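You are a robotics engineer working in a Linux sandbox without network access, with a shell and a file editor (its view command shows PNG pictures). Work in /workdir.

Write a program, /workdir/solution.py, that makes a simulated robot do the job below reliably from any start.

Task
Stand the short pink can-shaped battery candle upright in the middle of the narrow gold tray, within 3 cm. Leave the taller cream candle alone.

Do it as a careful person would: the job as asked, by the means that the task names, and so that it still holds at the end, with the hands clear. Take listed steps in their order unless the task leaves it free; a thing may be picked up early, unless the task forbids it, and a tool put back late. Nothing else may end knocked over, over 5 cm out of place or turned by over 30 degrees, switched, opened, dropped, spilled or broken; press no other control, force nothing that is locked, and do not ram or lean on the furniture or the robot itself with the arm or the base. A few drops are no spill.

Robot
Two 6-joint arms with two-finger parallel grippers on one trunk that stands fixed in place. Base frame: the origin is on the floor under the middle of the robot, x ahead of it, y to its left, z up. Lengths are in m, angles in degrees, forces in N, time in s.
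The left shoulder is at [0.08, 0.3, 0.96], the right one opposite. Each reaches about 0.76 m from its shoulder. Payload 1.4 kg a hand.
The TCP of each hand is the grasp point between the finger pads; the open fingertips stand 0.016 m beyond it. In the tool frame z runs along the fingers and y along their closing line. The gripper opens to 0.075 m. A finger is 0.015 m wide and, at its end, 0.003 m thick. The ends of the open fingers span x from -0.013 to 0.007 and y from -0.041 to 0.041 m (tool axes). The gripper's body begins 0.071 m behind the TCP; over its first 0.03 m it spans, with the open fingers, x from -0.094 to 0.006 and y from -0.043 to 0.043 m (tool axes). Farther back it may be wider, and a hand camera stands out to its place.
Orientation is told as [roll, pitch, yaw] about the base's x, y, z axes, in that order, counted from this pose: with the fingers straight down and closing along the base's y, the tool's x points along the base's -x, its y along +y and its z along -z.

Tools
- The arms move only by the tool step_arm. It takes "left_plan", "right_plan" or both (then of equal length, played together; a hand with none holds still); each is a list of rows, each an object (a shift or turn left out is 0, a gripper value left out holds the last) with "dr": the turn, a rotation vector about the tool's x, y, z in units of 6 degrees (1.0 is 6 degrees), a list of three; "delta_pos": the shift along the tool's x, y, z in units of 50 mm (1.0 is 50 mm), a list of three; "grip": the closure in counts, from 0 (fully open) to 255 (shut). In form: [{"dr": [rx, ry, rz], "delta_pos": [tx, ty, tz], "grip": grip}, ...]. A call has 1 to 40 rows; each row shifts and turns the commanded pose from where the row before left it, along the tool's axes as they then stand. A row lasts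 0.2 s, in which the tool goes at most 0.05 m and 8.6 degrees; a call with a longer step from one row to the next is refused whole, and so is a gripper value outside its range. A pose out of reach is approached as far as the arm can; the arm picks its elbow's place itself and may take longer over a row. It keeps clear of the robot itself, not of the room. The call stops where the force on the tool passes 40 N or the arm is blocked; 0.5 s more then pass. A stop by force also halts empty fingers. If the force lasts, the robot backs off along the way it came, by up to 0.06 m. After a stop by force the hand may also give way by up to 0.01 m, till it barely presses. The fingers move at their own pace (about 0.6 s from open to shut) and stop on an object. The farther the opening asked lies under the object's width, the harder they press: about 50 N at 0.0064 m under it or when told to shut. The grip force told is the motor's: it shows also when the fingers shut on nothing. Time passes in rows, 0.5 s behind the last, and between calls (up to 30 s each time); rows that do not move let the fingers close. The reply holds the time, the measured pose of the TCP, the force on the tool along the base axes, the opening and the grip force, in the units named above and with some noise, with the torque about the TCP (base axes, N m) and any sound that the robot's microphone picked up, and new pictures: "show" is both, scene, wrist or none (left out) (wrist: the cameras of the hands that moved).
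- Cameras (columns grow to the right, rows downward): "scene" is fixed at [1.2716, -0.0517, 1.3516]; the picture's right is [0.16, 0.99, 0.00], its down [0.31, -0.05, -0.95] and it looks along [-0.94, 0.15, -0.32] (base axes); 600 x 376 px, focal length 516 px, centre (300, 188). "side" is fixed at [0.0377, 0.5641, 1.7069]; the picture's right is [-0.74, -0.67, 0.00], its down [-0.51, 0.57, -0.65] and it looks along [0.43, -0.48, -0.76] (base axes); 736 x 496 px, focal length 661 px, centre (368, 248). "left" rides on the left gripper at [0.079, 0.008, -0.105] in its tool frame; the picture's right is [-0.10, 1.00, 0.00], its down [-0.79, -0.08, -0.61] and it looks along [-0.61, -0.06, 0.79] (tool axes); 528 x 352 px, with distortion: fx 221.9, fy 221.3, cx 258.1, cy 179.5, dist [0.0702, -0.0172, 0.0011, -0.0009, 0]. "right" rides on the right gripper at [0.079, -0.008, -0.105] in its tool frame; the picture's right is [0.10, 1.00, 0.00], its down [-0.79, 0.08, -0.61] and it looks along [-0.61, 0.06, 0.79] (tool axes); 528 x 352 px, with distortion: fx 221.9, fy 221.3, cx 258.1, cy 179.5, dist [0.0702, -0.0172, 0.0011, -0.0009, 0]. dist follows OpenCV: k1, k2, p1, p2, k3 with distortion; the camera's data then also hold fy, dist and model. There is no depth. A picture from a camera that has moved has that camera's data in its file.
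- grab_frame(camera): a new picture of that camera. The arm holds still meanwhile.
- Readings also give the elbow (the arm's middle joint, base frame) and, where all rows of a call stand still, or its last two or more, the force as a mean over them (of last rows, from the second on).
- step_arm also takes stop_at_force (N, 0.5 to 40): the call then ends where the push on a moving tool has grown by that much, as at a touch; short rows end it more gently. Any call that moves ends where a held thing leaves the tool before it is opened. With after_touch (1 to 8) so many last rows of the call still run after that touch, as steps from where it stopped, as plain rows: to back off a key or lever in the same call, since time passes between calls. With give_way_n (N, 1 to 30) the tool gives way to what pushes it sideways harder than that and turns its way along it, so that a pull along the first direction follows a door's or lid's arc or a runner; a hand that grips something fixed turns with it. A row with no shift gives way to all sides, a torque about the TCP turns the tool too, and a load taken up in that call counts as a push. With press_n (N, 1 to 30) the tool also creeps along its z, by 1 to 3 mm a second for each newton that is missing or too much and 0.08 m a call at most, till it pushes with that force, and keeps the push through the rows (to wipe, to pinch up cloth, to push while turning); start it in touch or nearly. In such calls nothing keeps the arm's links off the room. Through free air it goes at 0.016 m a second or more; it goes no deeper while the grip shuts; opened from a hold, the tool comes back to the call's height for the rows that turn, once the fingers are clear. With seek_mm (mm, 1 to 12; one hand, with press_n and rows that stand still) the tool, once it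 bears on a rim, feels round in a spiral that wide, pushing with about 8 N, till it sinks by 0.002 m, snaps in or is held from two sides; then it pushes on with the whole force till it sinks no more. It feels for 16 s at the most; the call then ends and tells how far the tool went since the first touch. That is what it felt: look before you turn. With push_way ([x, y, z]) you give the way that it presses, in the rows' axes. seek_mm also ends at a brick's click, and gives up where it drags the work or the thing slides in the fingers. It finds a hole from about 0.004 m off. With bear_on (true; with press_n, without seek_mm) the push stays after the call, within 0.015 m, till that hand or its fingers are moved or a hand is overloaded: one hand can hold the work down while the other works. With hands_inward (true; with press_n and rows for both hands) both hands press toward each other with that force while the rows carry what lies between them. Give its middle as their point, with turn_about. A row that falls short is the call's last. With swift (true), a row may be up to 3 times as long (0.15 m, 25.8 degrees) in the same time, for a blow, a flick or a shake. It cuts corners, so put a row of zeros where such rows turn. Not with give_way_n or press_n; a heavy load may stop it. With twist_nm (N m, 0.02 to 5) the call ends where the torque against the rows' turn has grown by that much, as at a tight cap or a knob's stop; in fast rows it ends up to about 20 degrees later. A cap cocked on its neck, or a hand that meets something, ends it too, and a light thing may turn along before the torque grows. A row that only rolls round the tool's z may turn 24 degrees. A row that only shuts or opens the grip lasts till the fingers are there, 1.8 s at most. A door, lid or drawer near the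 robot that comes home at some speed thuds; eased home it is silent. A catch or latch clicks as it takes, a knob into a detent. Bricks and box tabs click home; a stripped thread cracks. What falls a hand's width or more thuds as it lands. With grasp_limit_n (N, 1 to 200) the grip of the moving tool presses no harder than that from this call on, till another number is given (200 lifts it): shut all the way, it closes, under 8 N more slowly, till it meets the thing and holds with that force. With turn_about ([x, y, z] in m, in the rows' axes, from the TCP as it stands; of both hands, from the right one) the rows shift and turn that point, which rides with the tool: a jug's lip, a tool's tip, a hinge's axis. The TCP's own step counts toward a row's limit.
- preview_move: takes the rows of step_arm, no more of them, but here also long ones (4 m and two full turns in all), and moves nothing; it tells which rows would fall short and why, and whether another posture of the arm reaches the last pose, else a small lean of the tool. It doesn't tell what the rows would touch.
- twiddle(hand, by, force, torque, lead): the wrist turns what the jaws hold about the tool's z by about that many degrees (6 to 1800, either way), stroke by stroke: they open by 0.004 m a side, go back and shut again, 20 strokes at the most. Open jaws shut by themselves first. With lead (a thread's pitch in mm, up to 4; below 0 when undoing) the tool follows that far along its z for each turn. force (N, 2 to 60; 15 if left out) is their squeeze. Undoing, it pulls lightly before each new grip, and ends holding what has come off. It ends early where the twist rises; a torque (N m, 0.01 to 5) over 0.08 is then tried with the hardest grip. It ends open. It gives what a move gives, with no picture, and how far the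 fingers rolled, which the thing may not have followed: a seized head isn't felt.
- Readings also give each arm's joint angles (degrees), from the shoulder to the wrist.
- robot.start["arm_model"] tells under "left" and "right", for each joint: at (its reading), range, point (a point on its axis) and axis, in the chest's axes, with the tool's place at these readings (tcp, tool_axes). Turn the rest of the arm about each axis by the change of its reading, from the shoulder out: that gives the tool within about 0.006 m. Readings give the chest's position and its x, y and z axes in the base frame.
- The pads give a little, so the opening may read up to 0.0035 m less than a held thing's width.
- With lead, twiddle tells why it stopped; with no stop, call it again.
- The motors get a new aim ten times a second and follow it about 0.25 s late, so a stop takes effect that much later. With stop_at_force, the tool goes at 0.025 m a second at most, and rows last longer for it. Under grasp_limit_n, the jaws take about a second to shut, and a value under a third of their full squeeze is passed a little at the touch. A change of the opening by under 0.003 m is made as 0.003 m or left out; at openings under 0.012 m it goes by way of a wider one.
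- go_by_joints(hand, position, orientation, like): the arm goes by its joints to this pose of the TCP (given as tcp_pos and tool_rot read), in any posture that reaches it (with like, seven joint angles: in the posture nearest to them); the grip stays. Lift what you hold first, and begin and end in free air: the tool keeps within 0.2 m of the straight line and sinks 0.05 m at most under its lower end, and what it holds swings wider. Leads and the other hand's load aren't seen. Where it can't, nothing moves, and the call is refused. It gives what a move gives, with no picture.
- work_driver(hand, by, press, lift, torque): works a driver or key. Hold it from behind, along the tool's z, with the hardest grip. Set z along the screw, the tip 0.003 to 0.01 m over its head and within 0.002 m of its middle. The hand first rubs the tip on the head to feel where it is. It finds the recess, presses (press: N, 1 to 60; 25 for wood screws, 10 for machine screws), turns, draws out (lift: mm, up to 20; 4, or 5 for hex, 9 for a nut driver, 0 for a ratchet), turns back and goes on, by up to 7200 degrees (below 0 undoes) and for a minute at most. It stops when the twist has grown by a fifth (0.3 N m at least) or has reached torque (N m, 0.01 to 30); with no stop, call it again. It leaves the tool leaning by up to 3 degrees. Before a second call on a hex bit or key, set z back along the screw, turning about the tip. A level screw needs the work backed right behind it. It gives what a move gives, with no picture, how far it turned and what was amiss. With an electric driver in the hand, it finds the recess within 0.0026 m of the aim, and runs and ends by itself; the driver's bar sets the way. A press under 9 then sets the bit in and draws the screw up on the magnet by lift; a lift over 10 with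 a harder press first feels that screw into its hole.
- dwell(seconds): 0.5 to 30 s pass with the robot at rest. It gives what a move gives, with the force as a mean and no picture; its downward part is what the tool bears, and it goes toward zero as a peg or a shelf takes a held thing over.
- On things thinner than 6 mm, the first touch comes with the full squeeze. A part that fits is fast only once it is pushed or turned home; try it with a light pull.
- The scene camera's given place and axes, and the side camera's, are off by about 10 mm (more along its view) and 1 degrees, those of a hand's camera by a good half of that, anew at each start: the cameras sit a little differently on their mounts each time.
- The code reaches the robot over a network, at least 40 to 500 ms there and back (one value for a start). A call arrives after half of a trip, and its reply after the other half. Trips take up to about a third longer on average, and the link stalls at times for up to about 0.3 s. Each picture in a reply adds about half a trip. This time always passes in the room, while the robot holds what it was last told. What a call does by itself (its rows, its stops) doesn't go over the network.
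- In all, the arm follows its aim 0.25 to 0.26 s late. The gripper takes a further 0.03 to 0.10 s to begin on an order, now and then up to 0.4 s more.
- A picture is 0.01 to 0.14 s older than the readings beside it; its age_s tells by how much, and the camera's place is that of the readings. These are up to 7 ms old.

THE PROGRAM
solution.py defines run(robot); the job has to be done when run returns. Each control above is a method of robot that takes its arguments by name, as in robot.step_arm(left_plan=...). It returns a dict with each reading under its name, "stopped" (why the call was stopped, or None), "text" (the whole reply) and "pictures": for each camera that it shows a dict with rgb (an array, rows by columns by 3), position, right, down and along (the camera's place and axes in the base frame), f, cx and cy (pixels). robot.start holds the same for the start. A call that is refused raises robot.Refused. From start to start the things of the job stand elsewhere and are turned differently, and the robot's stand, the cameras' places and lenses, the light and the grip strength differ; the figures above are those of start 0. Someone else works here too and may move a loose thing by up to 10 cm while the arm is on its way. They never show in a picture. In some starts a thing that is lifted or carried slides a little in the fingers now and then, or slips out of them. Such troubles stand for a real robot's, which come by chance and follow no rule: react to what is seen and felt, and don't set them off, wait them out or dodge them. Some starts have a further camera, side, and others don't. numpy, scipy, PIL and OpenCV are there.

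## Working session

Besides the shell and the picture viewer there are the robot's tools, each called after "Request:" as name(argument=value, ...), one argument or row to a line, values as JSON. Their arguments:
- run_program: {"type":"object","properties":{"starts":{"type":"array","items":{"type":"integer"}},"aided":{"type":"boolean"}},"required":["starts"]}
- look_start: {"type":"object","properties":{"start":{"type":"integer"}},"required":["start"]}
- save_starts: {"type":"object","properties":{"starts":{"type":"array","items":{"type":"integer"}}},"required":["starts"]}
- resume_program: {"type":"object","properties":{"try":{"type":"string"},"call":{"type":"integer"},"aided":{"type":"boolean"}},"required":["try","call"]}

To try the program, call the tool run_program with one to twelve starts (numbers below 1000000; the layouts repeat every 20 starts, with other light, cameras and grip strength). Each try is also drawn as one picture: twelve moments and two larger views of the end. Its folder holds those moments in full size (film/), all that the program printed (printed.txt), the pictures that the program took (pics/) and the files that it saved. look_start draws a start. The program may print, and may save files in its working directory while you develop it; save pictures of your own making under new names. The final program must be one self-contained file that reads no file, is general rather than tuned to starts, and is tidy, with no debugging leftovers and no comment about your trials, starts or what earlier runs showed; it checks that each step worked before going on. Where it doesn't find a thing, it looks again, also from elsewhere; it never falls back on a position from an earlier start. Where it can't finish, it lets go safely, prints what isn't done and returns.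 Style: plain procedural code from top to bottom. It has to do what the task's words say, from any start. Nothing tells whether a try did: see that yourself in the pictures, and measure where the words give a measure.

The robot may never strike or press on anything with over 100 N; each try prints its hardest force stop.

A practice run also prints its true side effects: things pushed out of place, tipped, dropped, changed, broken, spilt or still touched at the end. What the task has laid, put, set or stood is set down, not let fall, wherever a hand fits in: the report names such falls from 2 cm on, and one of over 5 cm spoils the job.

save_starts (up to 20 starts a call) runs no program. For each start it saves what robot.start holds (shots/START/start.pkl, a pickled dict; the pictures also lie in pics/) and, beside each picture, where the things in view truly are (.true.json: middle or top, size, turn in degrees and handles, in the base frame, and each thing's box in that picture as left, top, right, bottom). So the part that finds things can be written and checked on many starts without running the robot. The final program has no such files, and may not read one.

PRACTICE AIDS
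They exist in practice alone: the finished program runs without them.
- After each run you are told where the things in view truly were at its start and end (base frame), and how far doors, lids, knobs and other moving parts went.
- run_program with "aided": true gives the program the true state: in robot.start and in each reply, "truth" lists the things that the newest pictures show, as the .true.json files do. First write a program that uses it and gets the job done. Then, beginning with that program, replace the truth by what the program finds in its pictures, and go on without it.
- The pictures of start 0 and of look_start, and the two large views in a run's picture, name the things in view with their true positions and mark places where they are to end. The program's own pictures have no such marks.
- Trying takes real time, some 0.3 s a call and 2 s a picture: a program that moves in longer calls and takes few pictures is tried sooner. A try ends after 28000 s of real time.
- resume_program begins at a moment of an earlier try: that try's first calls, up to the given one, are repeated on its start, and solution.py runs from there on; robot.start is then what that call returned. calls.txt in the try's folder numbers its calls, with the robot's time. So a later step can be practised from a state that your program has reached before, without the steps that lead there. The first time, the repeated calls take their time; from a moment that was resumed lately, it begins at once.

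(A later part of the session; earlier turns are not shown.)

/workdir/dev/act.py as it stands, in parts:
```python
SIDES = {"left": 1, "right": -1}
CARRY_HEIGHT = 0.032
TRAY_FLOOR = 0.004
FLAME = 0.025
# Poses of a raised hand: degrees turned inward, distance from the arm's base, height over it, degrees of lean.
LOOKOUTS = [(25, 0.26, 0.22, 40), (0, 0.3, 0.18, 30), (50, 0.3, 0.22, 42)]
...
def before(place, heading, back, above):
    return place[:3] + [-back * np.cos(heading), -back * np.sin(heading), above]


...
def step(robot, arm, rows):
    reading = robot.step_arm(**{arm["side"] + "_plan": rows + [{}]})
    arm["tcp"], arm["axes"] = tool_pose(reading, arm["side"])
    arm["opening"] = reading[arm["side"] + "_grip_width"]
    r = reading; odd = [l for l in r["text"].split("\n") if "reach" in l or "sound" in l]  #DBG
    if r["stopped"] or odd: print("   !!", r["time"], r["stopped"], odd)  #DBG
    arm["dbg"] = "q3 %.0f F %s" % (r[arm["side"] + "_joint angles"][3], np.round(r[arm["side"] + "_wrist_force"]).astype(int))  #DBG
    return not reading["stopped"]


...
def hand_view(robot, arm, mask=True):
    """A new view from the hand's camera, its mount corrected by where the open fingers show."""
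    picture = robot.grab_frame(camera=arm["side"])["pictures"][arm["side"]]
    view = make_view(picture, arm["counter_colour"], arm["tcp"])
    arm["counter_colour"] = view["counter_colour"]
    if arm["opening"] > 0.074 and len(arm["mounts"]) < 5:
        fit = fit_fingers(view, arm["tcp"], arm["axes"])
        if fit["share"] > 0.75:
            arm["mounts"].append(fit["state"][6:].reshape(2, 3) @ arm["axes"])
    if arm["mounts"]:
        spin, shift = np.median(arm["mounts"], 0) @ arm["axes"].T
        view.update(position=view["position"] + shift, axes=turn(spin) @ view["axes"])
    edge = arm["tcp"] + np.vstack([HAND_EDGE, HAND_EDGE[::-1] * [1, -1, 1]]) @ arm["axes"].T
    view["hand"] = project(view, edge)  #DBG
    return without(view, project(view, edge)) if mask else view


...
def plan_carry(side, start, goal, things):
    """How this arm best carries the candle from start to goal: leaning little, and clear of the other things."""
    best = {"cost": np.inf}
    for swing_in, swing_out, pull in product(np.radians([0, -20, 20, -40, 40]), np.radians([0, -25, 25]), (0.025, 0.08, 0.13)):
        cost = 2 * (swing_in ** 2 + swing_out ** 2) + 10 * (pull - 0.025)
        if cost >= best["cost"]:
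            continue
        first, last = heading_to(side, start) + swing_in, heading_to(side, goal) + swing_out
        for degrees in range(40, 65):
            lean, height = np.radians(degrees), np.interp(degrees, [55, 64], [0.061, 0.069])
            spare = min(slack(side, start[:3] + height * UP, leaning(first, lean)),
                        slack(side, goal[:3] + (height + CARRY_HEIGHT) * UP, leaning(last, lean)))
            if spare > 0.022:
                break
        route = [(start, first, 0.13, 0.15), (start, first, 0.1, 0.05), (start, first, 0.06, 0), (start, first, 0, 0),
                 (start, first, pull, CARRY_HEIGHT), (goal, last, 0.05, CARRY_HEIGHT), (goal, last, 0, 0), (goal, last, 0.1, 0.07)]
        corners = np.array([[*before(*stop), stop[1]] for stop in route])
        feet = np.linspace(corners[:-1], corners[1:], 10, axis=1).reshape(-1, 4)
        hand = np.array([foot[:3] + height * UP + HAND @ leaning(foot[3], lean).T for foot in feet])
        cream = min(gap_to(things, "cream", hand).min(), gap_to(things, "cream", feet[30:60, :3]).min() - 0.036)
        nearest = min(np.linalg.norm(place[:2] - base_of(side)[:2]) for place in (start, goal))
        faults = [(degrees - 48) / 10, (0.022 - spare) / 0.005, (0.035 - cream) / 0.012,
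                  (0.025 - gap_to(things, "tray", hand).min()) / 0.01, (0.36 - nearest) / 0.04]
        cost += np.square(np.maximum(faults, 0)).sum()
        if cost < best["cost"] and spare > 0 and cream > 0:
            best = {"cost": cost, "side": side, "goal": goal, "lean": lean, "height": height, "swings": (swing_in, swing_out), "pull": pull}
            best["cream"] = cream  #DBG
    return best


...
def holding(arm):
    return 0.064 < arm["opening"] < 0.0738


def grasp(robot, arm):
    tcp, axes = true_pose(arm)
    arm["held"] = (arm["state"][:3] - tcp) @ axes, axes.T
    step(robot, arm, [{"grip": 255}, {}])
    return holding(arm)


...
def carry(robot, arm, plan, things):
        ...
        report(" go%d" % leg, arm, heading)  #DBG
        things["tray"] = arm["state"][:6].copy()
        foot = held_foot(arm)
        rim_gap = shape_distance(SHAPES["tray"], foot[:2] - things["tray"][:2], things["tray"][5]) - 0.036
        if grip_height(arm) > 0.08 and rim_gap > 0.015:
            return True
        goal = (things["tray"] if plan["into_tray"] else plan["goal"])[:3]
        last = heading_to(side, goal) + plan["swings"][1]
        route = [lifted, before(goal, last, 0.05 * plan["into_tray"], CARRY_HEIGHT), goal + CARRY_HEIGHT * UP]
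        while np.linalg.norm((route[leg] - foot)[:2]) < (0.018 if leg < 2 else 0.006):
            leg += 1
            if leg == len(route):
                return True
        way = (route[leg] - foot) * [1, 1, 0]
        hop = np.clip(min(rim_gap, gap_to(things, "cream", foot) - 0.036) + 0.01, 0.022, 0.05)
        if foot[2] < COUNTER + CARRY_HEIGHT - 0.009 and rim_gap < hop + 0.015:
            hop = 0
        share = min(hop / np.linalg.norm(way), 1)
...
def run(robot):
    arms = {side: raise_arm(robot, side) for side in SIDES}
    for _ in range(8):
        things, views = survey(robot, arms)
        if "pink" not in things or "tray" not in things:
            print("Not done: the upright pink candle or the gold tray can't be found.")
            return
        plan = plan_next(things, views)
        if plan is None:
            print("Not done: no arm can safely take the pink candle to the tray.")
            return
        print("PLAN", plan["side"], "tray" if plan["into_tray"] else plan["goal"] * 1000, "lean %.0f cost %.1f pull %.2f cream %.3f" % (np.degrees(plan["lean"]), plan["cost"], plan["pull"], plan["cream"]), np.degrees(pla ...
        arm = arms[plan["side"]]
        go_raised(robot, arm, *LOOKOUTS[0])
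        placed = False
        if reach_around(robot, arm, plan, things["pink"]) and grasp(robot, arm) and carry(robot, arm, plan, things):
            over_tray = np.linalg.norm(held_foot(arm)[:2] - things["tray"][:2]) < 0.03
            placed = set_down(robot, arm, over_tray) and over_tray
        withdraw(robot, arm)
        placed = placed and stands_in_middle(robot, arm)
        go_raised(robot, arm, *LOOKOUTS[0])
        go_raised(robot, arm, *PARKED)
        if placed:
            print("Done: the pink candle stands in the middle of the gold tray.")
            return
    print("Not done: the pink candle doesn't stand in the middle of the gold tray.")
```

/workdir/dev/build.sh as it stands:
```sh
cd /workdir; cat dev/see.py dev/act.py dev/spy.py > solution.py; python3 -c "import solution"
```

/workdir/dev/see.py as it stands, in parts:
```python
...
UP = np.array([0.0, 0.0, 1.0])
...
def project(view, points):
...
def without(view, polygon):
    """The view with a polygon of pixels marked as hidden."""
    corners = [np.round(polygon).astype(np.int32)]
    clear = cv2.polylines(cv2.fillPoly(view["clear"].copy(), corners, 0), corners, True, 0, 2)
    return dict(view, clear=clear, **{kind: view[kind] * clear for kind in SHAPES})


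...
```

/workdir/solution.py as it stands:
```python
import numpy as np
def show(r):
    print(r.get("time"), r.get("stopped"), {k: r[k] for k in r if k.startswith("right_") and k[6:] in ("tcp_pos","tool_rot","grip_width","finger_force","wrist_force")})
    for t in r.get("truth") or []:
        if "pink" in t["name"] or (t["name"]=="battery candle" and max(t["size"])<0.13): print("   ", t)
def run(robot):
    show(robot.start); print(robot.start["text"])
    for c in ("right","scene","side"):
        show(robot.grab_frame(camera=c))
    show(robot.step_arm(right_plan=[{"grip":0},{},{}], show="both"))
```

View /workdir/dev/a.png

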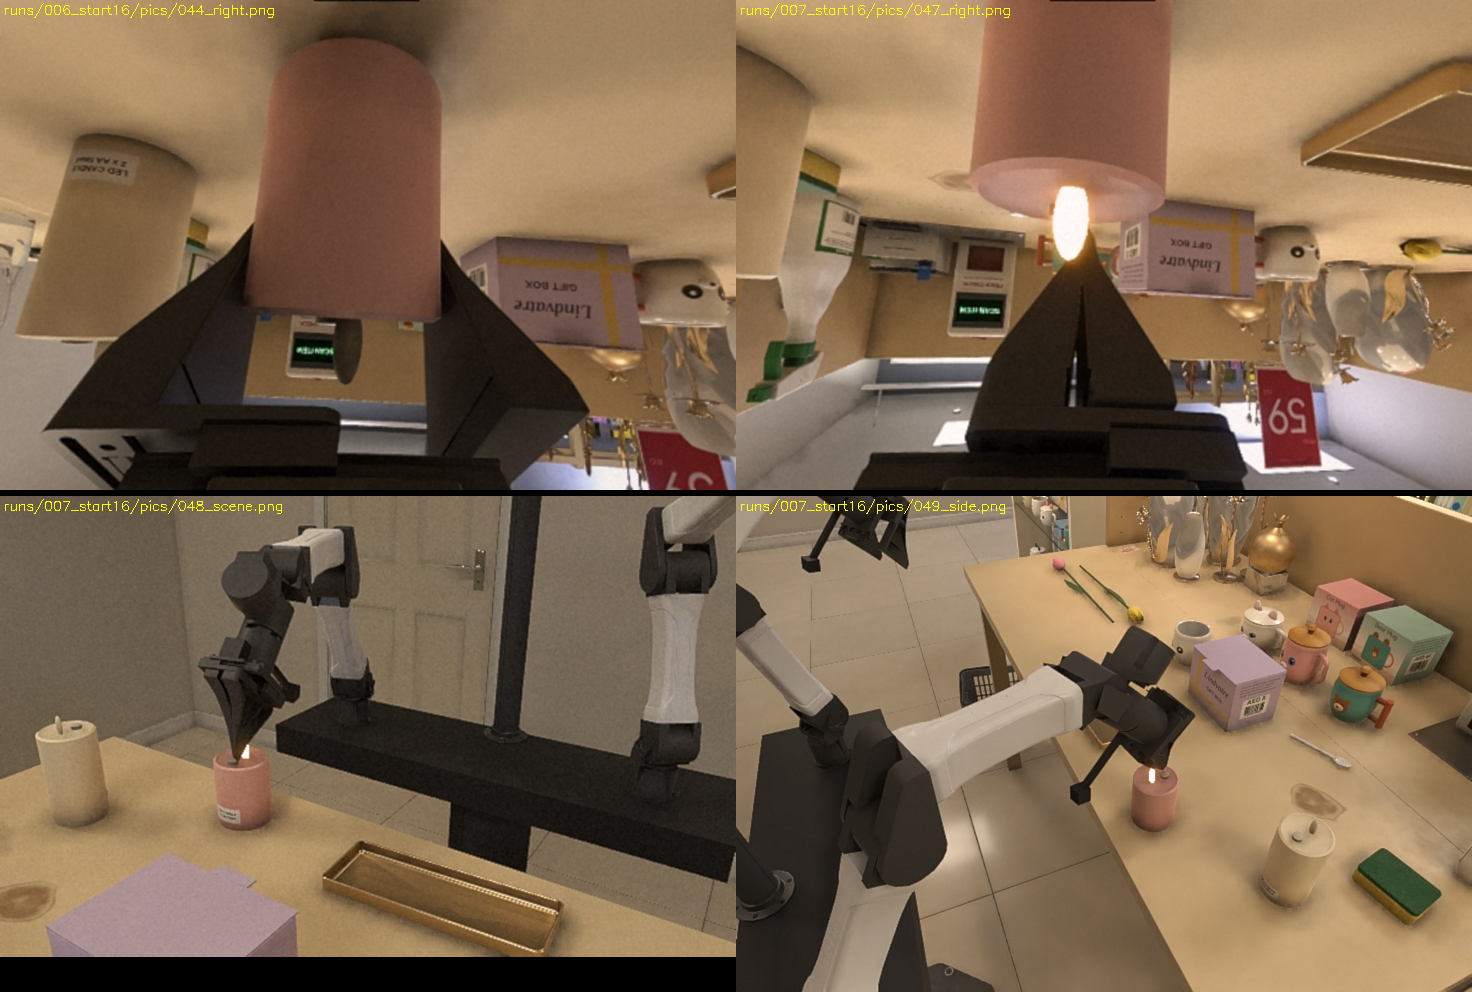

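```bash
cd /workdir && for s in 2 15; do echo == $s; cat runs/006_start$s/debug.txt | cut -c1-140; done
```

```text
== 2
#3 pink [6. 8.5] support 2.87 {3: 1.8, 2: 1.7, 1: 1.9, 0: 1.7}
#7 tray [8. 5.8] support 2.03 {3: 1.2, 2: 1.3, 1: 1.7, 0: 2.0}
#11 cream [10.5 5.5] support 0.39 {2: 1.5}
#11 PLAN right [500. -28. 920.] lean 40 cost 0.0 pull 0.03 cream 0.145 [0. 0.]
#12 in 0 [ -3.4 -11. -0.8] E [-1.3 1.8 -0.3] m0.96 v1.00 u0.6 est-true [6.9 2.3 0.3] q3 50 F [-3 -1 -1]
#13 in 1 [-2. -0.3 1. ] E [-1.1 2.1 -1. ] m0.85 v1.00 u0.4 est-true [6.1 1.9 0.3] q3 77 F [2 1 3]
#14 in 2 [ 5.9 1.6 -2.4] E [-1. 2. -0.7] m0.78 v1.00 u0.8 est-true [6.4 2.3 0.3] q3 78 F [-5 -1 -3]
#15 in 3 [-3.1 2.6 -4.4] E [-1. 1.9 0.7] m0.81 v1.00 u0.8 est-true [6.6 3.4 0.3] q3 67 F [-5 -2 -3]
#16 in 3 [-0.9 -0.3 6.2] E [-1.1 1.8 0.7] m0.84 v1.00 u0.7 est-true [6.6 3.4 0.3] q3 69 F [4 0 1]
#17 in 3 [0. 0.1 6.3] E [-1.1 1.7 1. ] m0.87 v1.00 u0.3 est-true [6.7 3.5 0.3] q3 69 F [6 1 2]
#18 in 3 [1. 0.5 2.6] E [-1.1 1.9 1.2] m0.83 v1.00 u0.2 est-true [6.7 3.6 0.3] q3 68 F [ 0 -2 -2]
#19 in 4 [ 1.2 -0.7 -14. ] E [-1. 1.9 1.1] m0.67 v1.00 u0.5 est-true [6.6 3.5 0.3] q3 64 F [-6 -2 -3]
#20 in 4 [ 0.9 -1.2 -5.6] E [-0.9 1.8 1. ] m0.77 v1.00 u1.0 est-true [6.7 3.1 0.3] q3 64 F [-1 -1 1]
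#21 in 4 [-0.7 -1.4 0. ] E [-0.9 1.8 1. ] m0.77 v1.00 u0.4 est-true [6.8 3. 0.3] q3 64 F [0 0 1]
#22 in 4 [-0.9 -1.3 0.6] E [-0.9 1.8 1.1] m0.79 v1.00 u0.4 est-true [6.7 2.8 0.3] q3 64 F [ 0 -1 1]
#23 in 4 [-0.2 -0.8 2.8] E [-1. 1.9 1.3] m0.78 v1.00 u0.6 est-true [6.7 2.7 0.3] q3 64 F [1 1 2]
#24 in 5 [ 0.1 -1.4 -0.5] E [-1.2 2. 0.8] m0.79 v1.00 u0.7 est-true [6.5 2.3 0.3] q3 53 F [-7 -2 -2]
#26 go0 grip 84.8 h0.72 foot [-228.3 98.8 6.4] true [-224.5 93.1 2. ] 1 m0.97 v0.66 u0.3 q3 43 F [-7 -2 -5]
#27 dn grip 86.2 h0.73 foot [-228.3 92.7 3.6] true [-225. 89. 0.] 1 m0.97 v0.66 u0.3 q3 43 F [6 1 4]
#28 dn grip 85.4 h0.75 foot [-228.3 93.6 4.1] true [-224.7 90. 0. ] 0 m0.97 v0.66 u0.3 q3 48 F [6 3 4]
#32 pink [9.3 9.6] support 3.03 {3: 1.8, 2: 1.8, 1: 1.9, 0: 1.7}
#36 tray [6.2 7.9] support 2.01 {3: 1.1, 2: 1.2, 1: 1.8, 0: 2.0}
#40 cream [12.5 5.9] support 0.39 {2: 1.5}
#40 PLAN right [500. -24. 920.] lean 40 cost 0.0 pull 0.03 cream 0.146 [0. 0.]
#41 in 0 [ 1.1 -13.9 -0.3] E [-1.3 1.5 0.9] m0.97 v1.00 u0.5 est-true [11. 1.9 0.1] q3 53 F [-4 -2 -4]
#42 in 1 [-3.6 -0.4 -1.7] E [-1.1 1.7 0.3] m0.82 v1.00 u0.5 est-true [10.3 1.7 0.1] q3 78 F [3 2 3]
#43 in 2 [ 0.2 2. -9.9] E [-0.9 2.1 0.3] m0.74 v1.00 u0.5 est-true [9.9 1.7 0. ] q3 80 F [-1 1 2]
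#44 in 2 [-0.7 2. -0.7] E [-1. 2.2 0.3] m0.86 v1.00 u0.6 est-true [9.8 2. 0. ] q3 81 F [0 0 2]
#45 in 3 [-0.1 2.8 3.8] E [-1. 2.1 1. ] m0.83 v1.00 u0.6 est-true [10. 2.4 0. ] q3 75 F [-5 -2 -2]
#46 in 3 [ 1.4 -1. 0.5] E [-1.1 2.1 1.3] m0.84 v1.00 u0.4 est-true [10.2 2.3 0. ] q3 73 F [-5 -1 -2]
#47 in 4 [-0.5 -1.1 -0.4] E [-0.9 2. 1.1] m0.72 v1.00 u0.5 est-true [10.2 2.1 0. ] q3 67 F [-6 -2 -2]
#48 in 4 [-0.7 -1.3 -0.3] E [-0.9 2. 1. ] m0.72 v1.00 u0.5 est-true [10.2 1.7 0. ] q3 67 F [-6 -2 -3]
#49 in 4 [-1. -1.3 -0.7] E [-0.9 1.9 1. ] m0.73 v1.00 u0.7 est-true [10.1 1.2 0.1] q3 67 F [-4 -1 -1]
#50 in 4 [-1. -1.3 0.1] E [-0.9 1.8 1.1] m0.74 v1.00 u0.7 est-true [10.1 1. 0.1] q3 67 F [2 0 1]
#51 in 4 [ 1.7 -0.5 6.1] E [-0.9 1.8 1. ] m0.75 v1.00 u0.3 est-true [10.1 0.8 0.1] q3 68 F [2 2 2]
#52 in 4 [-0.2 -0.6 5.5] E [-1. 1.8 0.9] m0.76 v1.00 u0.6 est-true [10. 0.8 0.1] q3 68 F [3 2 0]
#53 in 4 [ 0.4 -0.7 2.8] E [-0.9 1.9 0.8] m0.78 v1.00 u0.4 est-true [9.9 0.6 0.1] q3 68 F [-2 -1 -3]
#54 in 5 [ -2.1 1.1 -11.7] E [-0.9 2. 0.7] m0.75 v1.00 u0.8 est-true [9.6 0.6 0.1] q3 55 F [-6 -2 -3]
#55 in 5 [1.3 0.7 0. ] E [-1. 2.2 0.7] m0.68 v1.00 u0.9 est-true [9.8 0.6 0.1] q3 57 F [0 0 1]
#57 go0 grip 61.3 h0.76 foot [-228. 107.9 31.3] true [-224.3 104.4 31. ] 2 m0.95 v0.71 u0.4 q3 49 F [-3 -1 -2]
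#59 go1 grip 62.6 h0.80 foot [-182.7 119.2 22.7] true [-181.2 119.6 19. ] 1 m0.96 v0.70 u1.4 q3 57 F [6 2 1]
#61 go1 grip 63.4 h0.75 foot [-182.8 117.6 30. ] true [-180.3 119.1 26. ] 0 m0.96 v0.72 u0.5 q3 56 F [5 2 0]
#63 go1 grip 67.9 h0.76 foot [-137.3 128.6 28.4] true [-135.8 130.7 25. ] 1 m0.95 v0.57 u0.6 q3 60 F [5 3 0]
#65 go1 grip 66.9 h0.85 foot [-104.2 137.5 33.9] true [-103.1 137.5 29. ] 1 m0.97 v0.41 u0.4 q3 60 F [6 3 2]
#66 dn grip 67.7 h0.82 foot [-104.5 138.6 23. ] true [-102.4 139.3 19. ] 1 m0.97 v0.41 u0.4 q3 63 F [6 3 0]
#67 dn grip 67.7 h0.81 foot [-102.7 137.1 17.8] true [-100.9 137.7 14. ] 1 m0.97 v0.41 u0.4 q3 64 F [5 3 0]
#68 dn grip 68.1 h0.77 foot [-103.9 137. 7.7] true [-100.9 137.7 4. ] 1 m0.97 v0.41 u0.4 q3 66 F [5 3 0]
#69 dn grip 67.2 h0.83 foot [-103.9 137.8 4.7] true [-101.4 139. 1. ] 1 m0.97 v0.41 u0.4 q3 68 F [ 1 0 -2]
#70 dn grip 67.1 h0.84 foot [-104.5 136. 5. ] true [-101.3 136.7 1. ] 1 m0.97 v0.41 u0.4 q3 68 F [5 3 1]
#71 dn grip 67.0 h0.80 foot [-103.9 136.3 5.3] true [-100.9 137.7 1. ] 2 m0.97 v0.41 u0.4 q3 71 F [5 3 3]
#75 pink [10.1 12.3] support 3.36 {3: 1.8, 2: 2.0, 1: 1.8, 0: 1.9}
#79 tray [8.2 8.9] support 1.52 {3: 1.1, 2: 1.3, 1: 1.1, 0: 1.9}
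#83 cream [11.4 6.8] support 0.39 {2: 1.5}
#83 PLAN left tray lean 41 cost 0.0 pull 0.03 cream 0.280 [0. 0.]
#84 in 0 [ 1.6 -15.7 1.7] E [-0.6 1.2 0.7] m0.94 v1.00 u0.8 est-true [1.6 8.8 0.3] q3 59 F [-3 2 -2]
#85 in 1 [-7.2 -2.9 -3.8] E [-0.2 2.6 -0.3] m0.93 v1.00 u0.9 est-true [-0.6 8.5 0.2] q3 83 F [ 3 -2 2]
#86 in 2 [ 2.3 0.7 -4.2] E [-0.4 3.5 -0.5] m0.88 v1.00 u0.9 est-true [-1.2 8.4 0.2] q3 86 F [0 1 1]
#87 in 3 [2. 0.9 3. ] E [-0.3 3. -0.5] m0.80 v1.00 u1.3 est-true [-0.5 8.4 0.2] q3 79 F [-4 2 -1]
#88 in 4 [1.4 1.2 0.1] E [-0.1 2.7 -0.3] m0.69 v1.00 u0.6 est-true [-0.2 8.5 0.2] q3 74 F [-4 3 -1]
#89 in 4 [-0.5 0.8 -0.4] E [-0.1 2.5 -0.3] m0.72 v1.00 u0.7 est-true [-0.2 8.9 0.2] q3 73 F [-5 4 -2]
#90 in 5 [-1.5 0.4 2.7] E [-0.2 2.1 -0. ] m0.76 v1.00 u1.4 est-true [-0.3 8.7 0.2] q3 64 F [-6 4 -2]
#92 go0 grip 57.8 h0.73 foot [-85.8 146.1 34.3] true [-86.4 143.4 31. ] 2 m0.96 v0.45 u0.7 q3 56 F [-4 4 -4]
#94 go1 grip 57.4 h0.70 foot [-48. 115.1 20.7] true [-48.3 111.6 18. ] 1 m1.00 v0.34 u0.5 q3 69 F [ 4 -4 0]
#96 go1 grip 57.0 h0.72 foot [-46.2 115.2 36.5] true [-47. 112.2 34. ] 1 m1.00 v0.34 u0.4 q3 65 F [-4 2 -5]
#98 go1 grip 58.0 h0.74 foot [-18.2 82.7 34. ] true [-19.9 80.6 33. ] 2 m0.89 v0.26 u0.3 q3 65 F [-1 0 -2]
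#100 go1 grip 58.1 h0.75 foot [-0.5 67.2 23. ] true [-1. 67.6 23. ] 1 m0.94 v0.23 u0.9 q3 72 F [ 3 -2 -1]
#102 go1 grip 57.9 h0.73 foot [-0.7 66.1 32. ] true [ 0.3 68.2 32. ] 1 m0.94 v0.23 u0.4 q3 73 F [ 5 -3 0]
#104 go1 grip 57.8 h0.75 foot [15.3 54.3 33. ] true [16.1 54. 32. ] 1 m0.90 v0.31 u0.8 q3 73 F [-1 0 -4]
#106 go1 grip 58.4 h0.71 foot [28.9 43.8 33.1] true [30.2 41.6 32. ] 1 m0.96 v0.39 u1.1 q3 73 F [ 1 -1 -2]
#108 go2 grip 58.2 h0.73 foot [17.1 25.1 41.7] true [18.5 23.7 40. ] 1 m0.99 v0.42 u0.6 q3 65 F [-3 0 -3]
#110 go2 grip 57.9 h0.69 foot [ 4.3 5.6 34. ] true [ 4.1 4.8 33. ] 1 m0.99 v0.38 u0.4 q3 55 F [-7 3 -5]
#112 go2 grip 57.6 h0.69 foot [ 1.5 -1.3 32.6] true [ 1.1 -2.6 31. ] 1 m0.98 v0.37 u0.4 q3 50 F [-12 5 -8]
#114 dn grip 58.4 h0.70 foot [ 1.6 -0.7 18.7] true [ 2. -3. 18.] 1 m0.99 v0.41 u0.3 q3 53 F [ 3 -1 1]
#116 dn grip 58.6 h0.72 foot [ 0.2 -1.9 12.4] true [ 0.7 -3.5 12. ] 1 m0.99 v0.43 u0.7 q3 54 F [ 4 -1 0]
#118 dn grip 58.5 h0.59 foot [-1.4 -3.2 4.9] true [-0. -5.4 4. ] 0 m0.97 v0.44 u0.6 q3 56 F [ 8 -3 2]
#120 dn grip 58.5 h0.53 foot [-1.9 -3.4 4.9] true [ 0.3 -4.5 4. ] 1 m0.95 v0.45 u0.3 q3 58 F [ 7 -2 2]
#122 verify [ 3.3 -1.8 4. ] tilt 0.7 m0.72 m0.98 v0.52 u1.2
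#122 Done: the pink candle stands in the middle of the gold tray.
== 15
#3 pink [ 7.9 11.5] support 2.37 {3: 1.8, 2: 1.8, 0: 1.9}
#7 tray [7. 6.9] support 1.73 {3: 1.1, 2: 1.4, 1: 1.8, 0: 1.6}
#11 cream [11.9 20.5] support 0.99 {2: 2.0}
#11 PLAN left tray lean 48 cost 0.0 pull 0.03 cream 0.034 [0. 0.]
#12 in 0 [ 4.8 -7. 3.3] E [0.7 1. 2. ] m0.97 v0.82 u0.7 est-true [-3.7 8.2 0.4] q3 55 F [-3 4 -5]
#13 in 1 [ 0.3 -3.2 -5.6] E [0.9 1.6 1.7] m0.90 v1.00 u0.6 est-true [-4.1 7.6 0.3] q3 76 F [0 0 2]
#14 in 2 [ 5. -2.5 5.7] E [0.8 0.8 1.3] m0.94 v1.00 u0.8 est-true [-3.4 7.3 0.4] q3 74 F [-2 4 -1]
#15 in 3 [-3.2 -1.1 -2. ] E [0.6 0.5 1.8] m0.96 v1.00 u0.6 est-true [-3.3 7.5 0.4] q3 62 F [-4 8 -3]
#16 in 4 [ 0.3 -0.5 -0.5] E [0.5 0.2 2. ] m0.88 v1.00 u0.5 est-true [-3.1 7.6 0.4] q3 56 F [-3 6 -2]
#17 in 5 [-1.3 0.6 1.5] E [ 0.5 -0.2 1.8] m0.90 v1.00 u0.9 est-true [-3.2 7.4 0.4] q3 40 F [-4 8 -2]
#18 go0 grip 60.4 h0.86 foot [-302.6 325.3 21.6] true [-307. 324.3 21. ] 4 unseen q3 31 F [ 3 -6 0]
#19 go1 grip 89.5 h0.81 foot [-259.4 297. 0.9] true [-256.4 298. 0. ] 0 unseen q3 68 F [ 2 -4 0]
#20 dn grip 89.2 h0.82 foot [-261. 296.5 1. ] true [-257.7 297.6 0. ] 0 unseen q3 69 F [ 3 -5 2]
#21 dn grip 89.3 h0.79 foot [-261.6 297.2 0.6] true [-259.1 297.3 0. ] 0 unseen q3 70 F [ 2 -4 3]
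#25 pink [ 7.5 15.4] support 2.86 {3: 1.9, 2: 1.7, 1: 1.5, 0: 1.9}
#29 tray [6.9 8.6] support 1.88 {3: 1.1, 2: 1.4, 1: 1.9, 0: 1.6}
#33 cream [11.7 22.5] support 0.99 {2: 2.0}
#33 PLAN left tray lean 40 cost 0.0 pull 0.03 cream 0.090 [0. 0.]
#34 in 0 [ 4.2 -6.2 2.8] E [ 0.6 -0.6 1.4] m0.92 v1.00 u0.6 est-true [-7. 11.3 0.3] q3 57 F [-2 4 -4]
#35 in 1 [-3. 1.6 -2.9] E [ 0.5 -0.1 0.9] m0.91 v1.00 u0.4 est-true [-7.4 10.9 0.3] q3 82 F [ 2 -2 2]
#36 in 2 [7.1 4. 0.2] E [ 0.9 -0.1 1.7] m0.88 v1.00 u1.2 est-true [-7.2 11.6 0.3] q3 83 F [-2 4 -1]
#37 in 3 [-2.1 -1.7 -3.4] E [ 0.8 -0.2 1.9] m0.83 v1.00 u0.2 est-true [-7.2 11.8 0.3] q3 74 F [-3 4 -3]
#38 in 3 [-1.7 -0.4 -2.4] E [ 0.7 -0.3 1.9] m0.82 v1.00 u0.3 est-true [-7.1 11.6 0.3] q3 74 F [-2 3 -1]
#39 in 4 [ 0.3 -0.2 3.8] E [ 0.7 -0.3 2.2] m0.84 v1.00 u0.9 est-true [-7.4 11.7 0.3] q3 71 F [-3 5 -2]
#40 in 5 [-0.6 0.3 -1.1] E [ 0.7 -0.1 2. ] m0.69 v1.00 u0.5 est-true [-7.6 11.6 0.3] q3 59 F [-4 5 -2]
#41 go0 grip 62.4 h0.70 foot [-237.1 299.6 32.9] true [-242.5 301.1 33. ] 2 unseen q3 49 F [-4 6 -4]
#42 go1 grip 60.4 h0.75 foot [-197.3 268.6 20. ] true [-203.6 270.7 18. ] 3 unseen q3 70 F [ 4 -5 0]
#42 !! 127.0 stopped in row 6 (left hand): the held thing left the tool; the commanded pose is now the measured one []
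#46 pink [ 9.4 15.4] support 3.16 {3: 1.9, 2: 1.8, 1: 1.8, 0: 1.9}
#50 tray [ 6. 10.6] support 1.83 {3: 1.1, 2: 1.4, 1: 1.8, 0: 1.6}
#54 cream [12. 18.5] support 1.77 {2: 2.0, 0: 1.8}
#54 PLAN left tray lean 40 cost 0.0 pull 0.03 cream 0.202 [0. 0.]
#55 in 0 [-2.8 -7.1 -2.6] E [ 0.6 -0.2 1.6] m0.94 v1.00 u0.4 est-true [-6.6 14.5 0.2] q3 82 F [0 0 3]
#56 in 1 [-4.8 1.2 -2.7] E [0.8 0.3 1.4] m0.93 v1.00 u0.5 est-true [-7.5 14.5 0.1] q3 106 F [1 1 2]
#57 in 2 [3.9 2.2 0.8] E [0.9 0.1 1.8] m0.83 v1.00 u1.0 est-true [-7.1 14.8 0.1] q3 112 F [ 0 -1 3]
#58 in 3 [4.1 0.9 5.3] E [ 0.9 -0.3 1.7] m0.82 v1.00 u0.5 est-true [-6.9 14.8 0.2] q3 107 F [-3 3 -1]
#59 in 3 [-3.1 0.6 -2.3] E [ 0.9 -0.4 1.9] m0.79 v1.00 u0.3 est-true [-6.7 14.8 0.2] q3 105 F [-4 4 -3]
#60 in 4 [ 0.8 -0.4 0.8] E [ 0.8 -0.5 1.9] m0.80 v1.00 u0.3 est-true [-6.8 14.7 0.2] q3 103 F [-4 4 -2]
#61 in 5 [-0.8 -1.2 -1.7] E [ 0.7 -0.4 1.8] m0.67 v1.00 u0.3 est-true [-6.9 14.7 0.2] q3 97 F [-3 3 -2]
#62 go0 grip 62.6 h0.76 foot [-123. 247.4 24.4] true [-128.6 249.8 24. ] 3 unseen q3 91 F [-2 0 -4]
#64 go1 grip 60.6 h0.76 foot [-92.4 214.8 35.9] true [-92.6 215. 34. ] 1 m0.93 v0.24 u0.5 q3 98 F [ 3 -3 0]
#66 go1 grip 60.8 h0.77 foot [-62.1 180.2 33.1] true [-66.1 174.9 31. ] 2 m0.95 v0.44 u1.1 q3 100 F [-1 0 -5]
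#68 go1 grip 96.0 h0.85 foot [-40.7 138.7 3.2] true [-42.1 134. 1. ] 1 m0.99 v0.42 u0.4 q3 103 F [1 0 0]
#69 dn grip 95.9 h0.87 foot [-41.6 138.4 2.9] true [-43.5 133.7 -0. ] 1 m0.99 v0.42 u0.4 q3 103 F [ 3 -3 4]
#70 dn grip 95.9 h0.83 foot [-41.6 138.3 2.8] true [-43.5 133.7 -0. ] 1 m0.99 v0.42 u0.4 q3 104 F [ 3 -2 3]
#74 pink [14.6 10.5] support 3.25 {3: 1.9, 2: 1.8, 1: 2.0, 0: 1.7}
#78 tray [9.6 5.9] support 1.32 {3: 1.1, 2: 1.4, 1: 1.3, 0: 1.6}
#82 cream [19.5 13.8] support 1.57 {2: 2.0, 0: 1.7}
#82 PLAN left tray lean 40 cost 0.0 pull 0.03 cream 0.295 [0. 0.]
#83 in 0 [-10.4 -2.8 5.3] E [ 0.3 -0.6 2.5] m0.99 v1.00 u0.6 est-true [ 3.5 15. 0.4] q3 91 F [1 0 3]
#84 in 1 [-3.4 0.4 -5.7] E [0.6 0.3 2.2] m0.90 v1.00 u0.6 est-true [ 2.1 15.1 0.3] q3 116 F [ 1 -2 3]
#85 in 2 [ 0.8 1.4 -3.5] E [1.1 1.2 2.4] m0.80 v1.00 u0.8 est-true [ 1.5 15.2 0.3] q3 123 F [ 0 -2 2]
#86 in 3 [ 6.9 -1.5 4.5] E [0.9 1. 2.1] m0.82 v1.00 u1.4 est-true [ 2.1 14.9 0.3] q3 121 F [-3 1 -1]
#87 in 3 [-0.2 -1.5 0.4] E [0.7 0.7 2. ] m0.77 v1.00 u0.9 est-true [ 2.4 14.5 0.3] q3 119 F [-4 1 -1]
#88 in 3 [-0.7 -0.9 -1. ] E [0.6 0.5 2. ] m0.78 v1.00 u0.6 est-true [ 2.6 14.2 0.3] q3 119 F [-2 2 -2]
#89 in 4 [2.4 0.3 1.1] E [0.6 0.3 1.8] m0.78 v1.00 u0.3 est-true [ 2.8 14.1 0.3] q3 117 F [-3 1 -2]
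#90 in 5 [-1.2 1.5 1.9] E [0.3 0.2 2.2] m0.75 v1.00 u1.1 est-true [ 2.4 14.3 0.3] q3 112 F [-3 2 -2]
#92 go0 grip 58.5 h0.79 foot [-26.2 147.6 33.8] true [-30. 140.4 29. ] 2 m0.99 v0.46 u1.1 q3 105 F [ 1 0 -4]
#94 go1 grip 59.2 h0.77 foot [ -2.4 105.9 33.7] true [ -7.9 100.9 31. ] 2 m1.00 v0.31 u0.2 q3 105 F [-3 2 -3]
#96 go1 grip 60.1 h0.72 foot [12.8 73.9 30.8] true [ 9.9 71.3 30. ] 1 m0.99 v0.24 u0.5 q3 106 F [ 3 -2 1]
#98 go1 grip 60.4 h0.74 foot [19. 55.2 29.6] true [21.6 54.1 31. ] 1 m0.97 v0.26 u0.7 q3 106 F [ 0 0 -2]
#100 go1 grip 62.1 h0.69 foot [31.7 39.7 33.3] true [33.7 36.5 32. ] 2 m0.93 v0.34 u0.8 q3 105 F [-3 0 -4]
#102 go2 grip 63.1 h0.66 foot [17.5 22.1 31.5] true [19.6 20.6 31. ] 1 m0.94 v0.39 u0.4 q3 100 F [-4 0 -3]
#104 go2 grip 63.3 h0.71 foot [ 3.4 4. 32.3] true [ 4.4 3.1 33. ] 1 m0.97 v0.36 u0.5 q3 93 F [-6 1 -6]
#106 dn grip 62.8 h0.68 foot [ 2.2 2.2 25.7] true [ 2.8 0.6 26. ] 2 m0.98 v0.37 u0.5 q3 93 F [-3 0 -3]
#108 dn grip 63.4 h0.65 foot [-2.6 -2.7 20.4] true [-1.4 -3.9 22. ] 1 m0.97 v0.36 u0.3 q3 93 F [-2 1 -1]
#110 dn grip 63.4 h0.63 foot [-1. -0.8 7.8] true [ 1.1 -1.9 9. ] 2 m0.95 v0.40 u0.5 q3 95 F [ 3 -1 0]
#112 dn grip 63.1 h0.55 foot [-2.2 -1.7 4.1] true [ 0.6 -2.8 5. ] 2 m0.93 v0.41 u0.3 q3 96 F [ 2 -1 0]
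#114 dn grip 60.8 h0.49 foot [-4.4 -3.5 5.7] true [-0.8 -3.1 4. ] 0 m0.92 v0.41 u0.4 q3 98 F [ 4 -2 3]
#116 verify [ 0.7 -1. 2. ] tilt 1.3 m0.69 m0.97 v0.49 u0.9
#116 Done: the pink candle stands in the middle of the gold tray.
```

```bash
cd /workdir && for s in 1 4 14; do echo == $s; cat runs/006_start$s/debug.txt | grep -v " in [0-4]" | cut -c1-140; done
```

```text
== 1
#3 pink [2.7 0.5] support 2.30 {3: 1.8, 2: 1.3, 1: 1.7, 0: 1.7}
#7 tray [ 8.2 -2.5] support 2.14 {3: 1.9, 2: 1.5, 1: 1.7, 0: 1.3}
#11 cream [ 6.3 -4.8] support 0.52 {3: 1.6}
#11 PLAN right tray lean 52 cost 0.2 pull 0.03 cream 0.051 [0. 0.]
#19 in 5 [ 0.7 -1.2 0.1] E [-3.6 -0.1 2.4] m0.80 v1.00 u0.5 est-true [ 1.9 -1.3 0.1] q3 74 F [-6 -2 -2]
#21 go0 grip 60.9 h0.78 foot [-86.7 179.7 15.3] true [-95.5 170.7 11. ] 4 m0.97 v0.50 u1.4 q3 69 F [ 0 0 -5]
#23 go1 grip 60.4 h0.79 foot [-53.6 143.7 36.3] true [-60.5 135.8 31. ] 0 m0.96 v0.39 u0.7 q3 75 F [-1 -1 -2]
#25 go1 grip 60.4 h0.77 foot [-23.2 107.2 31.8] true [-30.1 97.7 27. ] 2 m1.00 v0.31 u0.9 q3 78 F [ 4 2 -2]
#27 go1 grip 60.1 h0.84 foot [ 1.1 75.6 39.9] true [-8.2 71. 37. ] 2 m0.96 v0.29 u1.1 q3 75 F [-5 -4 -4]
#29 go1 grip 60.7 h0.89 foot [14.5 58.7 32.3] true [ 4.1 53.3 29. ] 0 m0.81 v0.43 u0.4 q3 71 F [-6 -4 -4]
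#31 go1 grip 60.6 h0.88 foot [27.6 43.7 32. ] true [19. 38.2 29. ] 1 m0.87 v0.55 u1.0 q3 71 F [-3 -2 -3]
#33 go2 grip 60.6 h0.85 foot [14.8 25.1 32.2] true [ 6.5 21. 29. ] 2 m0.85 v0.48 u0.7 q3 65 F [-5 -4 -4]
#35 go2 grip 60.9 h0.82 foot [ 3.2 2.9 33.3] true [-6.1 -0.4 30. ] 2 m0.84 v0.37 u0.7 q3 54 F [-6 -5 -4]
#37 dn grip 60.5 h0.81 foot [ 2.5 1.7 25.1] true [-6.8 -1.6 21. ] 2 m0.81 v0.40 u0.3 q3 53 F [-5 -5 -3]
#39 dn grip 60.7 h0.73 foot [ 0.1 -0.8 18. ] true [-9.3 -4.2 15. ] 2 m0.85 v0.41 u1.0 q3 53 F [-2 -2 0]
#41 dn grip 60.8 h0.72 foot [-1.1 -0.5 11. ] true [-9.3 -4.2 8. ] 2 m0.89 v0.45 u0.9 q3 55 F [1 1 0]
#43 dn grip 60.4 h0.68 foot [-3.4 -1.8 8.4] true [-9.5 -3.2 5. ] 2 m0.87 v0.45 u1.2 q3 56 F [4 3 3]
#45 dn grip 60.1 h0.70 foot [-2.7 -0.9 9.2] true [-9.5 -3.2 6. ] 3 m0.86 v0.46 u0.6 q3 59 F [4 4 3]
#47 dn grip 60.3 h0.65 foot [-2.7 -1.3 9.8] true [-8.8 -2. 6. ] 4 m0.87 v0.46 u0.3 q3 61 F [4 3 4]
#49 verify [-4.2 -2.5 4.2] tilt 1.7 m0.88 m0.97 v0.25 u0.7
#49 Done: the pink candle stands in the middle of the gold tray.
== 4
#3 pink [10.5 2.9] support 3.35 {3: 1.8, 2: 1.9, 1: 1.9, 0: 1.9}
#7 tray [ 7.7 -2.8] support 2.37 {3: 1.9, 2: 1.6, 0: 2.0}
#11 cream [13.8 3.7] support 1.38 {3: 1.8, 2: 1.7}
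#11 PLAN left tray lean 62 cost 2.0 pull 0.03 cream 0.228 [0. 0.]
#23 in 5 [0.3 0.6 1.1] E [0.9 2. 1.7] m0.99 v0.95 u0.6 est-true [3.2 3.6 0.2] q3 53 F [-6 4 -2]
#24 go0 grip 66.6 h0.91 foot [-171.7 -80.7 13.9] true [-171.5 -88.9 13. ] 4 unseen q3 47 F [-4 3 -4]
#25 go1 grip 66.7 h0.96 foot [-172.8 -79.8 23.2] true [-171.9 -86.1 21. ] 1 unseen q3 54 F [ 3 -3 -2]
#27 go1 grip 66.2 h0.95 foot [-147.1 -62.5 34.8] true [-149.3 -62.6 33. ] 0 m1.00 v0.11 u0.4 q3 61 F [ 0 -1 -2]
#29 go1 grip 66.5 h0.88 foot [-131.1 -50.3 31.4] true [-133.2 -50.8 30. ] 0 m1.00 v0.28 u0.0 q3 64 F [ 4 -3 -2]
#31 go1 grip 66.6 h0.96 foot [-117.9 -34.8 32.2] true [-117.2 -34. 31. ] 1 m0.99 v0.30 u0.3 q3 68 F [ 5 -1 -1]
#33 go1 grip 66.6 h0.89 foot [-102.7 -21.6 32.6] true [-102.7 -21. 31. ] 1 m1.00 v0.30 u0.4 q3 70 F [ 6 -2 -1]
#35 go1 grip 66.4 h0.91 foot [-85.8 -6. 29.8] true [-84.2 -6.3 29. ] 1 m0.98 v0.32 u0.4 q3 72 F [ 6 -2 0]
#37 go1 grip 66.2 h0.91 foot [-68.5 5.1 36.5] true [-68. 5.5 35. ] 0 m0.96 v0.34 u0.5 q3 72 F [11 -5 0]
#39 go1 grip 66.6 h0.96 foot [-52. 22.7 32.5] true [-51.1 19.9 31. ] 1 m0.91 v0.44 u1.1 q3 73 F [10 -4 0]
#41 go1 grip 66.6 h0.91 foot [-37.1 37.8 29.9] true [-35.5 34.5 28. ] 1 m0.94 v0.48 u0.5 q3 74 F [ 3 -1 -2]
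#43 go2 grip 66.6 h0.92 foot [-21.7 20.3 51.6] true [-21.6 19.6 50. ] 2 m0.98 v0.23 u1.0 q3 66 F [-4 2 -1]
#45 go2 grip 66.6 h0.92 foot [-5.5 4.4 29.6] true [-4.6 2.2 28. ] 1 m0.90 v0.28 u0.3 q3 54 F [-8 2 -4]
#47 go2 grip 66.4 h0.84 foot [ 1.5 2.1 30.3] true [ 2.2 -0.4 29. ] 1 m0.92 v0.26 u0.4 q3 49 F [-14 5 -6]
#49 dn grip 66.5 h0.87 foot [ 1.9 0.9 25.8] true [ 3.8 -1.6 24. ] 1 m0.88 v0.27 u0.6 q3 50 F [-1 1 0]
#51 dn grip 66.6 h0.79 foot [ 0.8 3.4 15.2] true [ 3. -1. 13.] 2 m0.69 v0.34 u1.8 q3 52 F [1 0 0]
#53 dn grip 66.5 h0.81 foot [ 0.6 0.3 14.1] true [ 3.4 -3.8 12. ] 1 m0.62 v0.33 u0.4 q3 52 F [-2 0 -1]
#55 dn grip 66.2 h0.78 foot [ 0.1 -0.9 7.8] true [ 2.8 -4.6 6. ] 2 m0.75 v0.38 u0.5 q3 53 F [1 1 1]
#57 dn grip 65.8 h0.69 foot [ 3.9 -4.8 6.5] true [ 3.9 -6.6 4. ] 0 m0.71 v0.37 u1.0 q3 55 F [ 7 -1 3]
#59 verify [ 4.7 -6.3 2.4] tilt 2.8 m0.67 m1.00 v0.11 u0.5
#59 Done: the pink candle stands in the middle of the gold tray.
== 14
#3 pink [6.8 4.7] support 3.42 {3: 1.9, 2: 1.9, 1: 2.0, 0: 1.8}
#7 tray [-2. 0.8] support 1.82 {3: 0.9, 2: 1.9, 0: 1.9}
#11 cream [3.4 3.4] support 0.69 {2: 1.8}
#11 PLAN left tray lean 46 cost 0.0 pull 0.03 cream 0.090 [0. 0.]
#17 in 5 [-3.4 0.4 0.5] E [-1.9 3.4 0.5] m0.79 v1.00 u1.7 est-true [ 2.4 -0.7 0.5] q3 42 F [-7 5 -3]
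#18 go0 grip 61.2 h0.84 foot [-253.6 -130.8 23. ] true [-254.8 -128.4 23. ] 3 unseen q3 36 F [-3 4 -4]
#19 go1 grip 61.3 h0.84 foot [-217.1 -98.4 23.2] true [-222.9 -96.1 23. ] 0 unseen q3 58 F [ 6 -5 0]
#21 go1 grip 61.3 h0.80 foot [-187.3 -67.5 32.2] true [-184.4 -68.4 32. ] 2 m0.99 v0.35 u0.6 q3 66 F [ 4 -4 1]
#23 go1 grip 61.3 h0.87 foot [-154.1 -43.3 31.9] true [-151.9 -42.8 31. ] 2 m0.98 v0.44 u0.9 q3 70 F [ 2 -3 -1]
#25 go1 grip 61.0 h0.87 foot [-135.4 -32. 33.1] true [-133.6 -30.2 31. ] 2 m0.88 v0.51 u0.4 q3 72 F [ 3 -2 -2]
#27 go1 grip 61.6 h0.86 foot [-117.5 -21.4 33.2] true [-117.2 -19.9 31. ] 3 m0.78 v0.63 u1.0 q3 72 F [ 4 -3 -1]
#29 go1 grip 61.3 h0.82 foot [-102.5 -9. 33.6] true [-100.8 -8.9 31. ] 3 m0.84 v0.62 u0.9 q3 72 F [ 2 -2 -2]
#31 go1 grip 61.3 h0.86 foot [-85.2 2.6 38.3] true [-83.8 2. 36. ] 3 m0.88 v0.62 u0.6 q3 72 F [-9 2 -6]
#33 go1 grip 61.9 h0.78 foot [-66.9 16. 35. ] true [-65.6 14.4 32. ] 2 m0.93 v0.61 u0.7 q3 71 F [-6 1 -4]
#35 go1 grip 61.4 h0.81 foot [-49.6 26.1 31. ] true [-49.1 24.6 28. ] 2 m0.94 v0.60 u0.6 q3 71 F [-7 1 -5]
#37 go2 grip 62.3 h0.77 foot [-27.9 13.7 35.8] true [-28.1 12.5 33. ] 3 m0.93 v0.50 u0.5 q3 61 F [-8 0 -4]
#39 go2 grip 63.2 h0.77 foot [-9. 1.6 31.3] true [-11. 2.1 29. ] 3 m0.90 v0.43 u0.3 q3 54 F [-9 1 -5]
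#41 go2 grip 57.4 h0.79 foot [-0.2 2.3 33.9] true [ 0. 0. 31.] 1 m0.88 v0.40 u0.6 q3 40 F [-13 3 -7]
#43 dn grip 61.7 h0.79 foot [-1.1 3.3 22.1] true [ 0. 0. 19.] 1 m0.88 v0.43 u0.4 q3 41 F [-5 1 -2]
#45 dn grip 61.4 h0.76 foot [ 2.3 -1.4 25.2] true [ 4.2 -4.4 22. ] 1 m0.85 v0.41 u0.5 q3 39 F [-16 3 -7]
#47 dn grip 60.9 h0.71 foot [0.9 0.1 7.7] true [ 2.6 -3.2 4. ] 1 m0.84 v0.45 u0.6 q3 43 F [ 2 0 -1]
#49 dn grip 61.4 h0.67 foot [ 1.2 -0.1 7.6] true [ 2.6 -3.2 4. ] 1 m0.87 v0.45 u0.4 q3 45 F [13 -2 5]
#51 verify [1. 0.2 4.3] tilt 0.9 m0.78 m0.97 v0.49 u0.7
#51 Done: the pink candle stands in the middle of the gold tray.
```

```bash
cd /workdir && python3 - <<'EOF'
import re
s=open('dev/act.py').read()
s=s.replace('''CARRY_HEIGHT = 0.032
''','''CARRY_HEIGHT = 0.03
# Asks for an opening a centimetre under the candle's width: a full squeeze, yet emptied fingers can't reach its button.
GRIP = 44
''')
s=s.replace('[{"grip": 255}, {}]','[{"grip": GRIP}, {}]').replace('0.064 < arm["opening"] < 0.0738','0.067 < arm["opening"] < 0.0738')
s=s.replace('''    view["hand"] = project(view, edge)  #DBG
    return without(view, project(view, edge)) if mask else view''','''    view["hand"] = project(view, edge)
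    return without(view, view["hand"]) if mask else view''')
s=s.replace('(start, first, pull, CARRY_HEIGHT), (goal, last, 0.05, CARRY_HEIGHT), (goal, last, 0, 0)','(start, first, pull, CARRY_HEIGHT), (goal, last, 0, CARRY_HEIGHT), (goal, last, 0, 0)')
s=s.replace('''        route = [lifted, before(goal, last, 0.05 * plan["into_tray"], CARRY_HEIGHT), goal + CARRY_HEIGHT * UP]
        while np.linalg.norm((route[leg] - foot)[:2]) < (0.018 if leg < 2 else 0.006):''','''        route = [lifted, goal + CARRY_HEIGHT * UP]
        while np.linalg.norm((route[leg] - foot)[:2]) < (0.018 if leg < 1 else 0.006):''')
s=s.replace('"q3 %.0f F %s" % (r[arm["side"] + "_joint angles"][3],','"w %.1f/%.0f q3 %.0f F %s" % (arm["opening"] * 1000, r[arm["side"] + "_finger_force"], r[arm["side"] + "_joint angles"][3],')
s=s.replace('"sound" in l','"heard" in l').replace('for _ in range(8):\n        things','for _ in range(12):\n        things')
open('dev/act.py','w').write(s)
EOF
sh dev/build.sh
```

```text
(no output)
```

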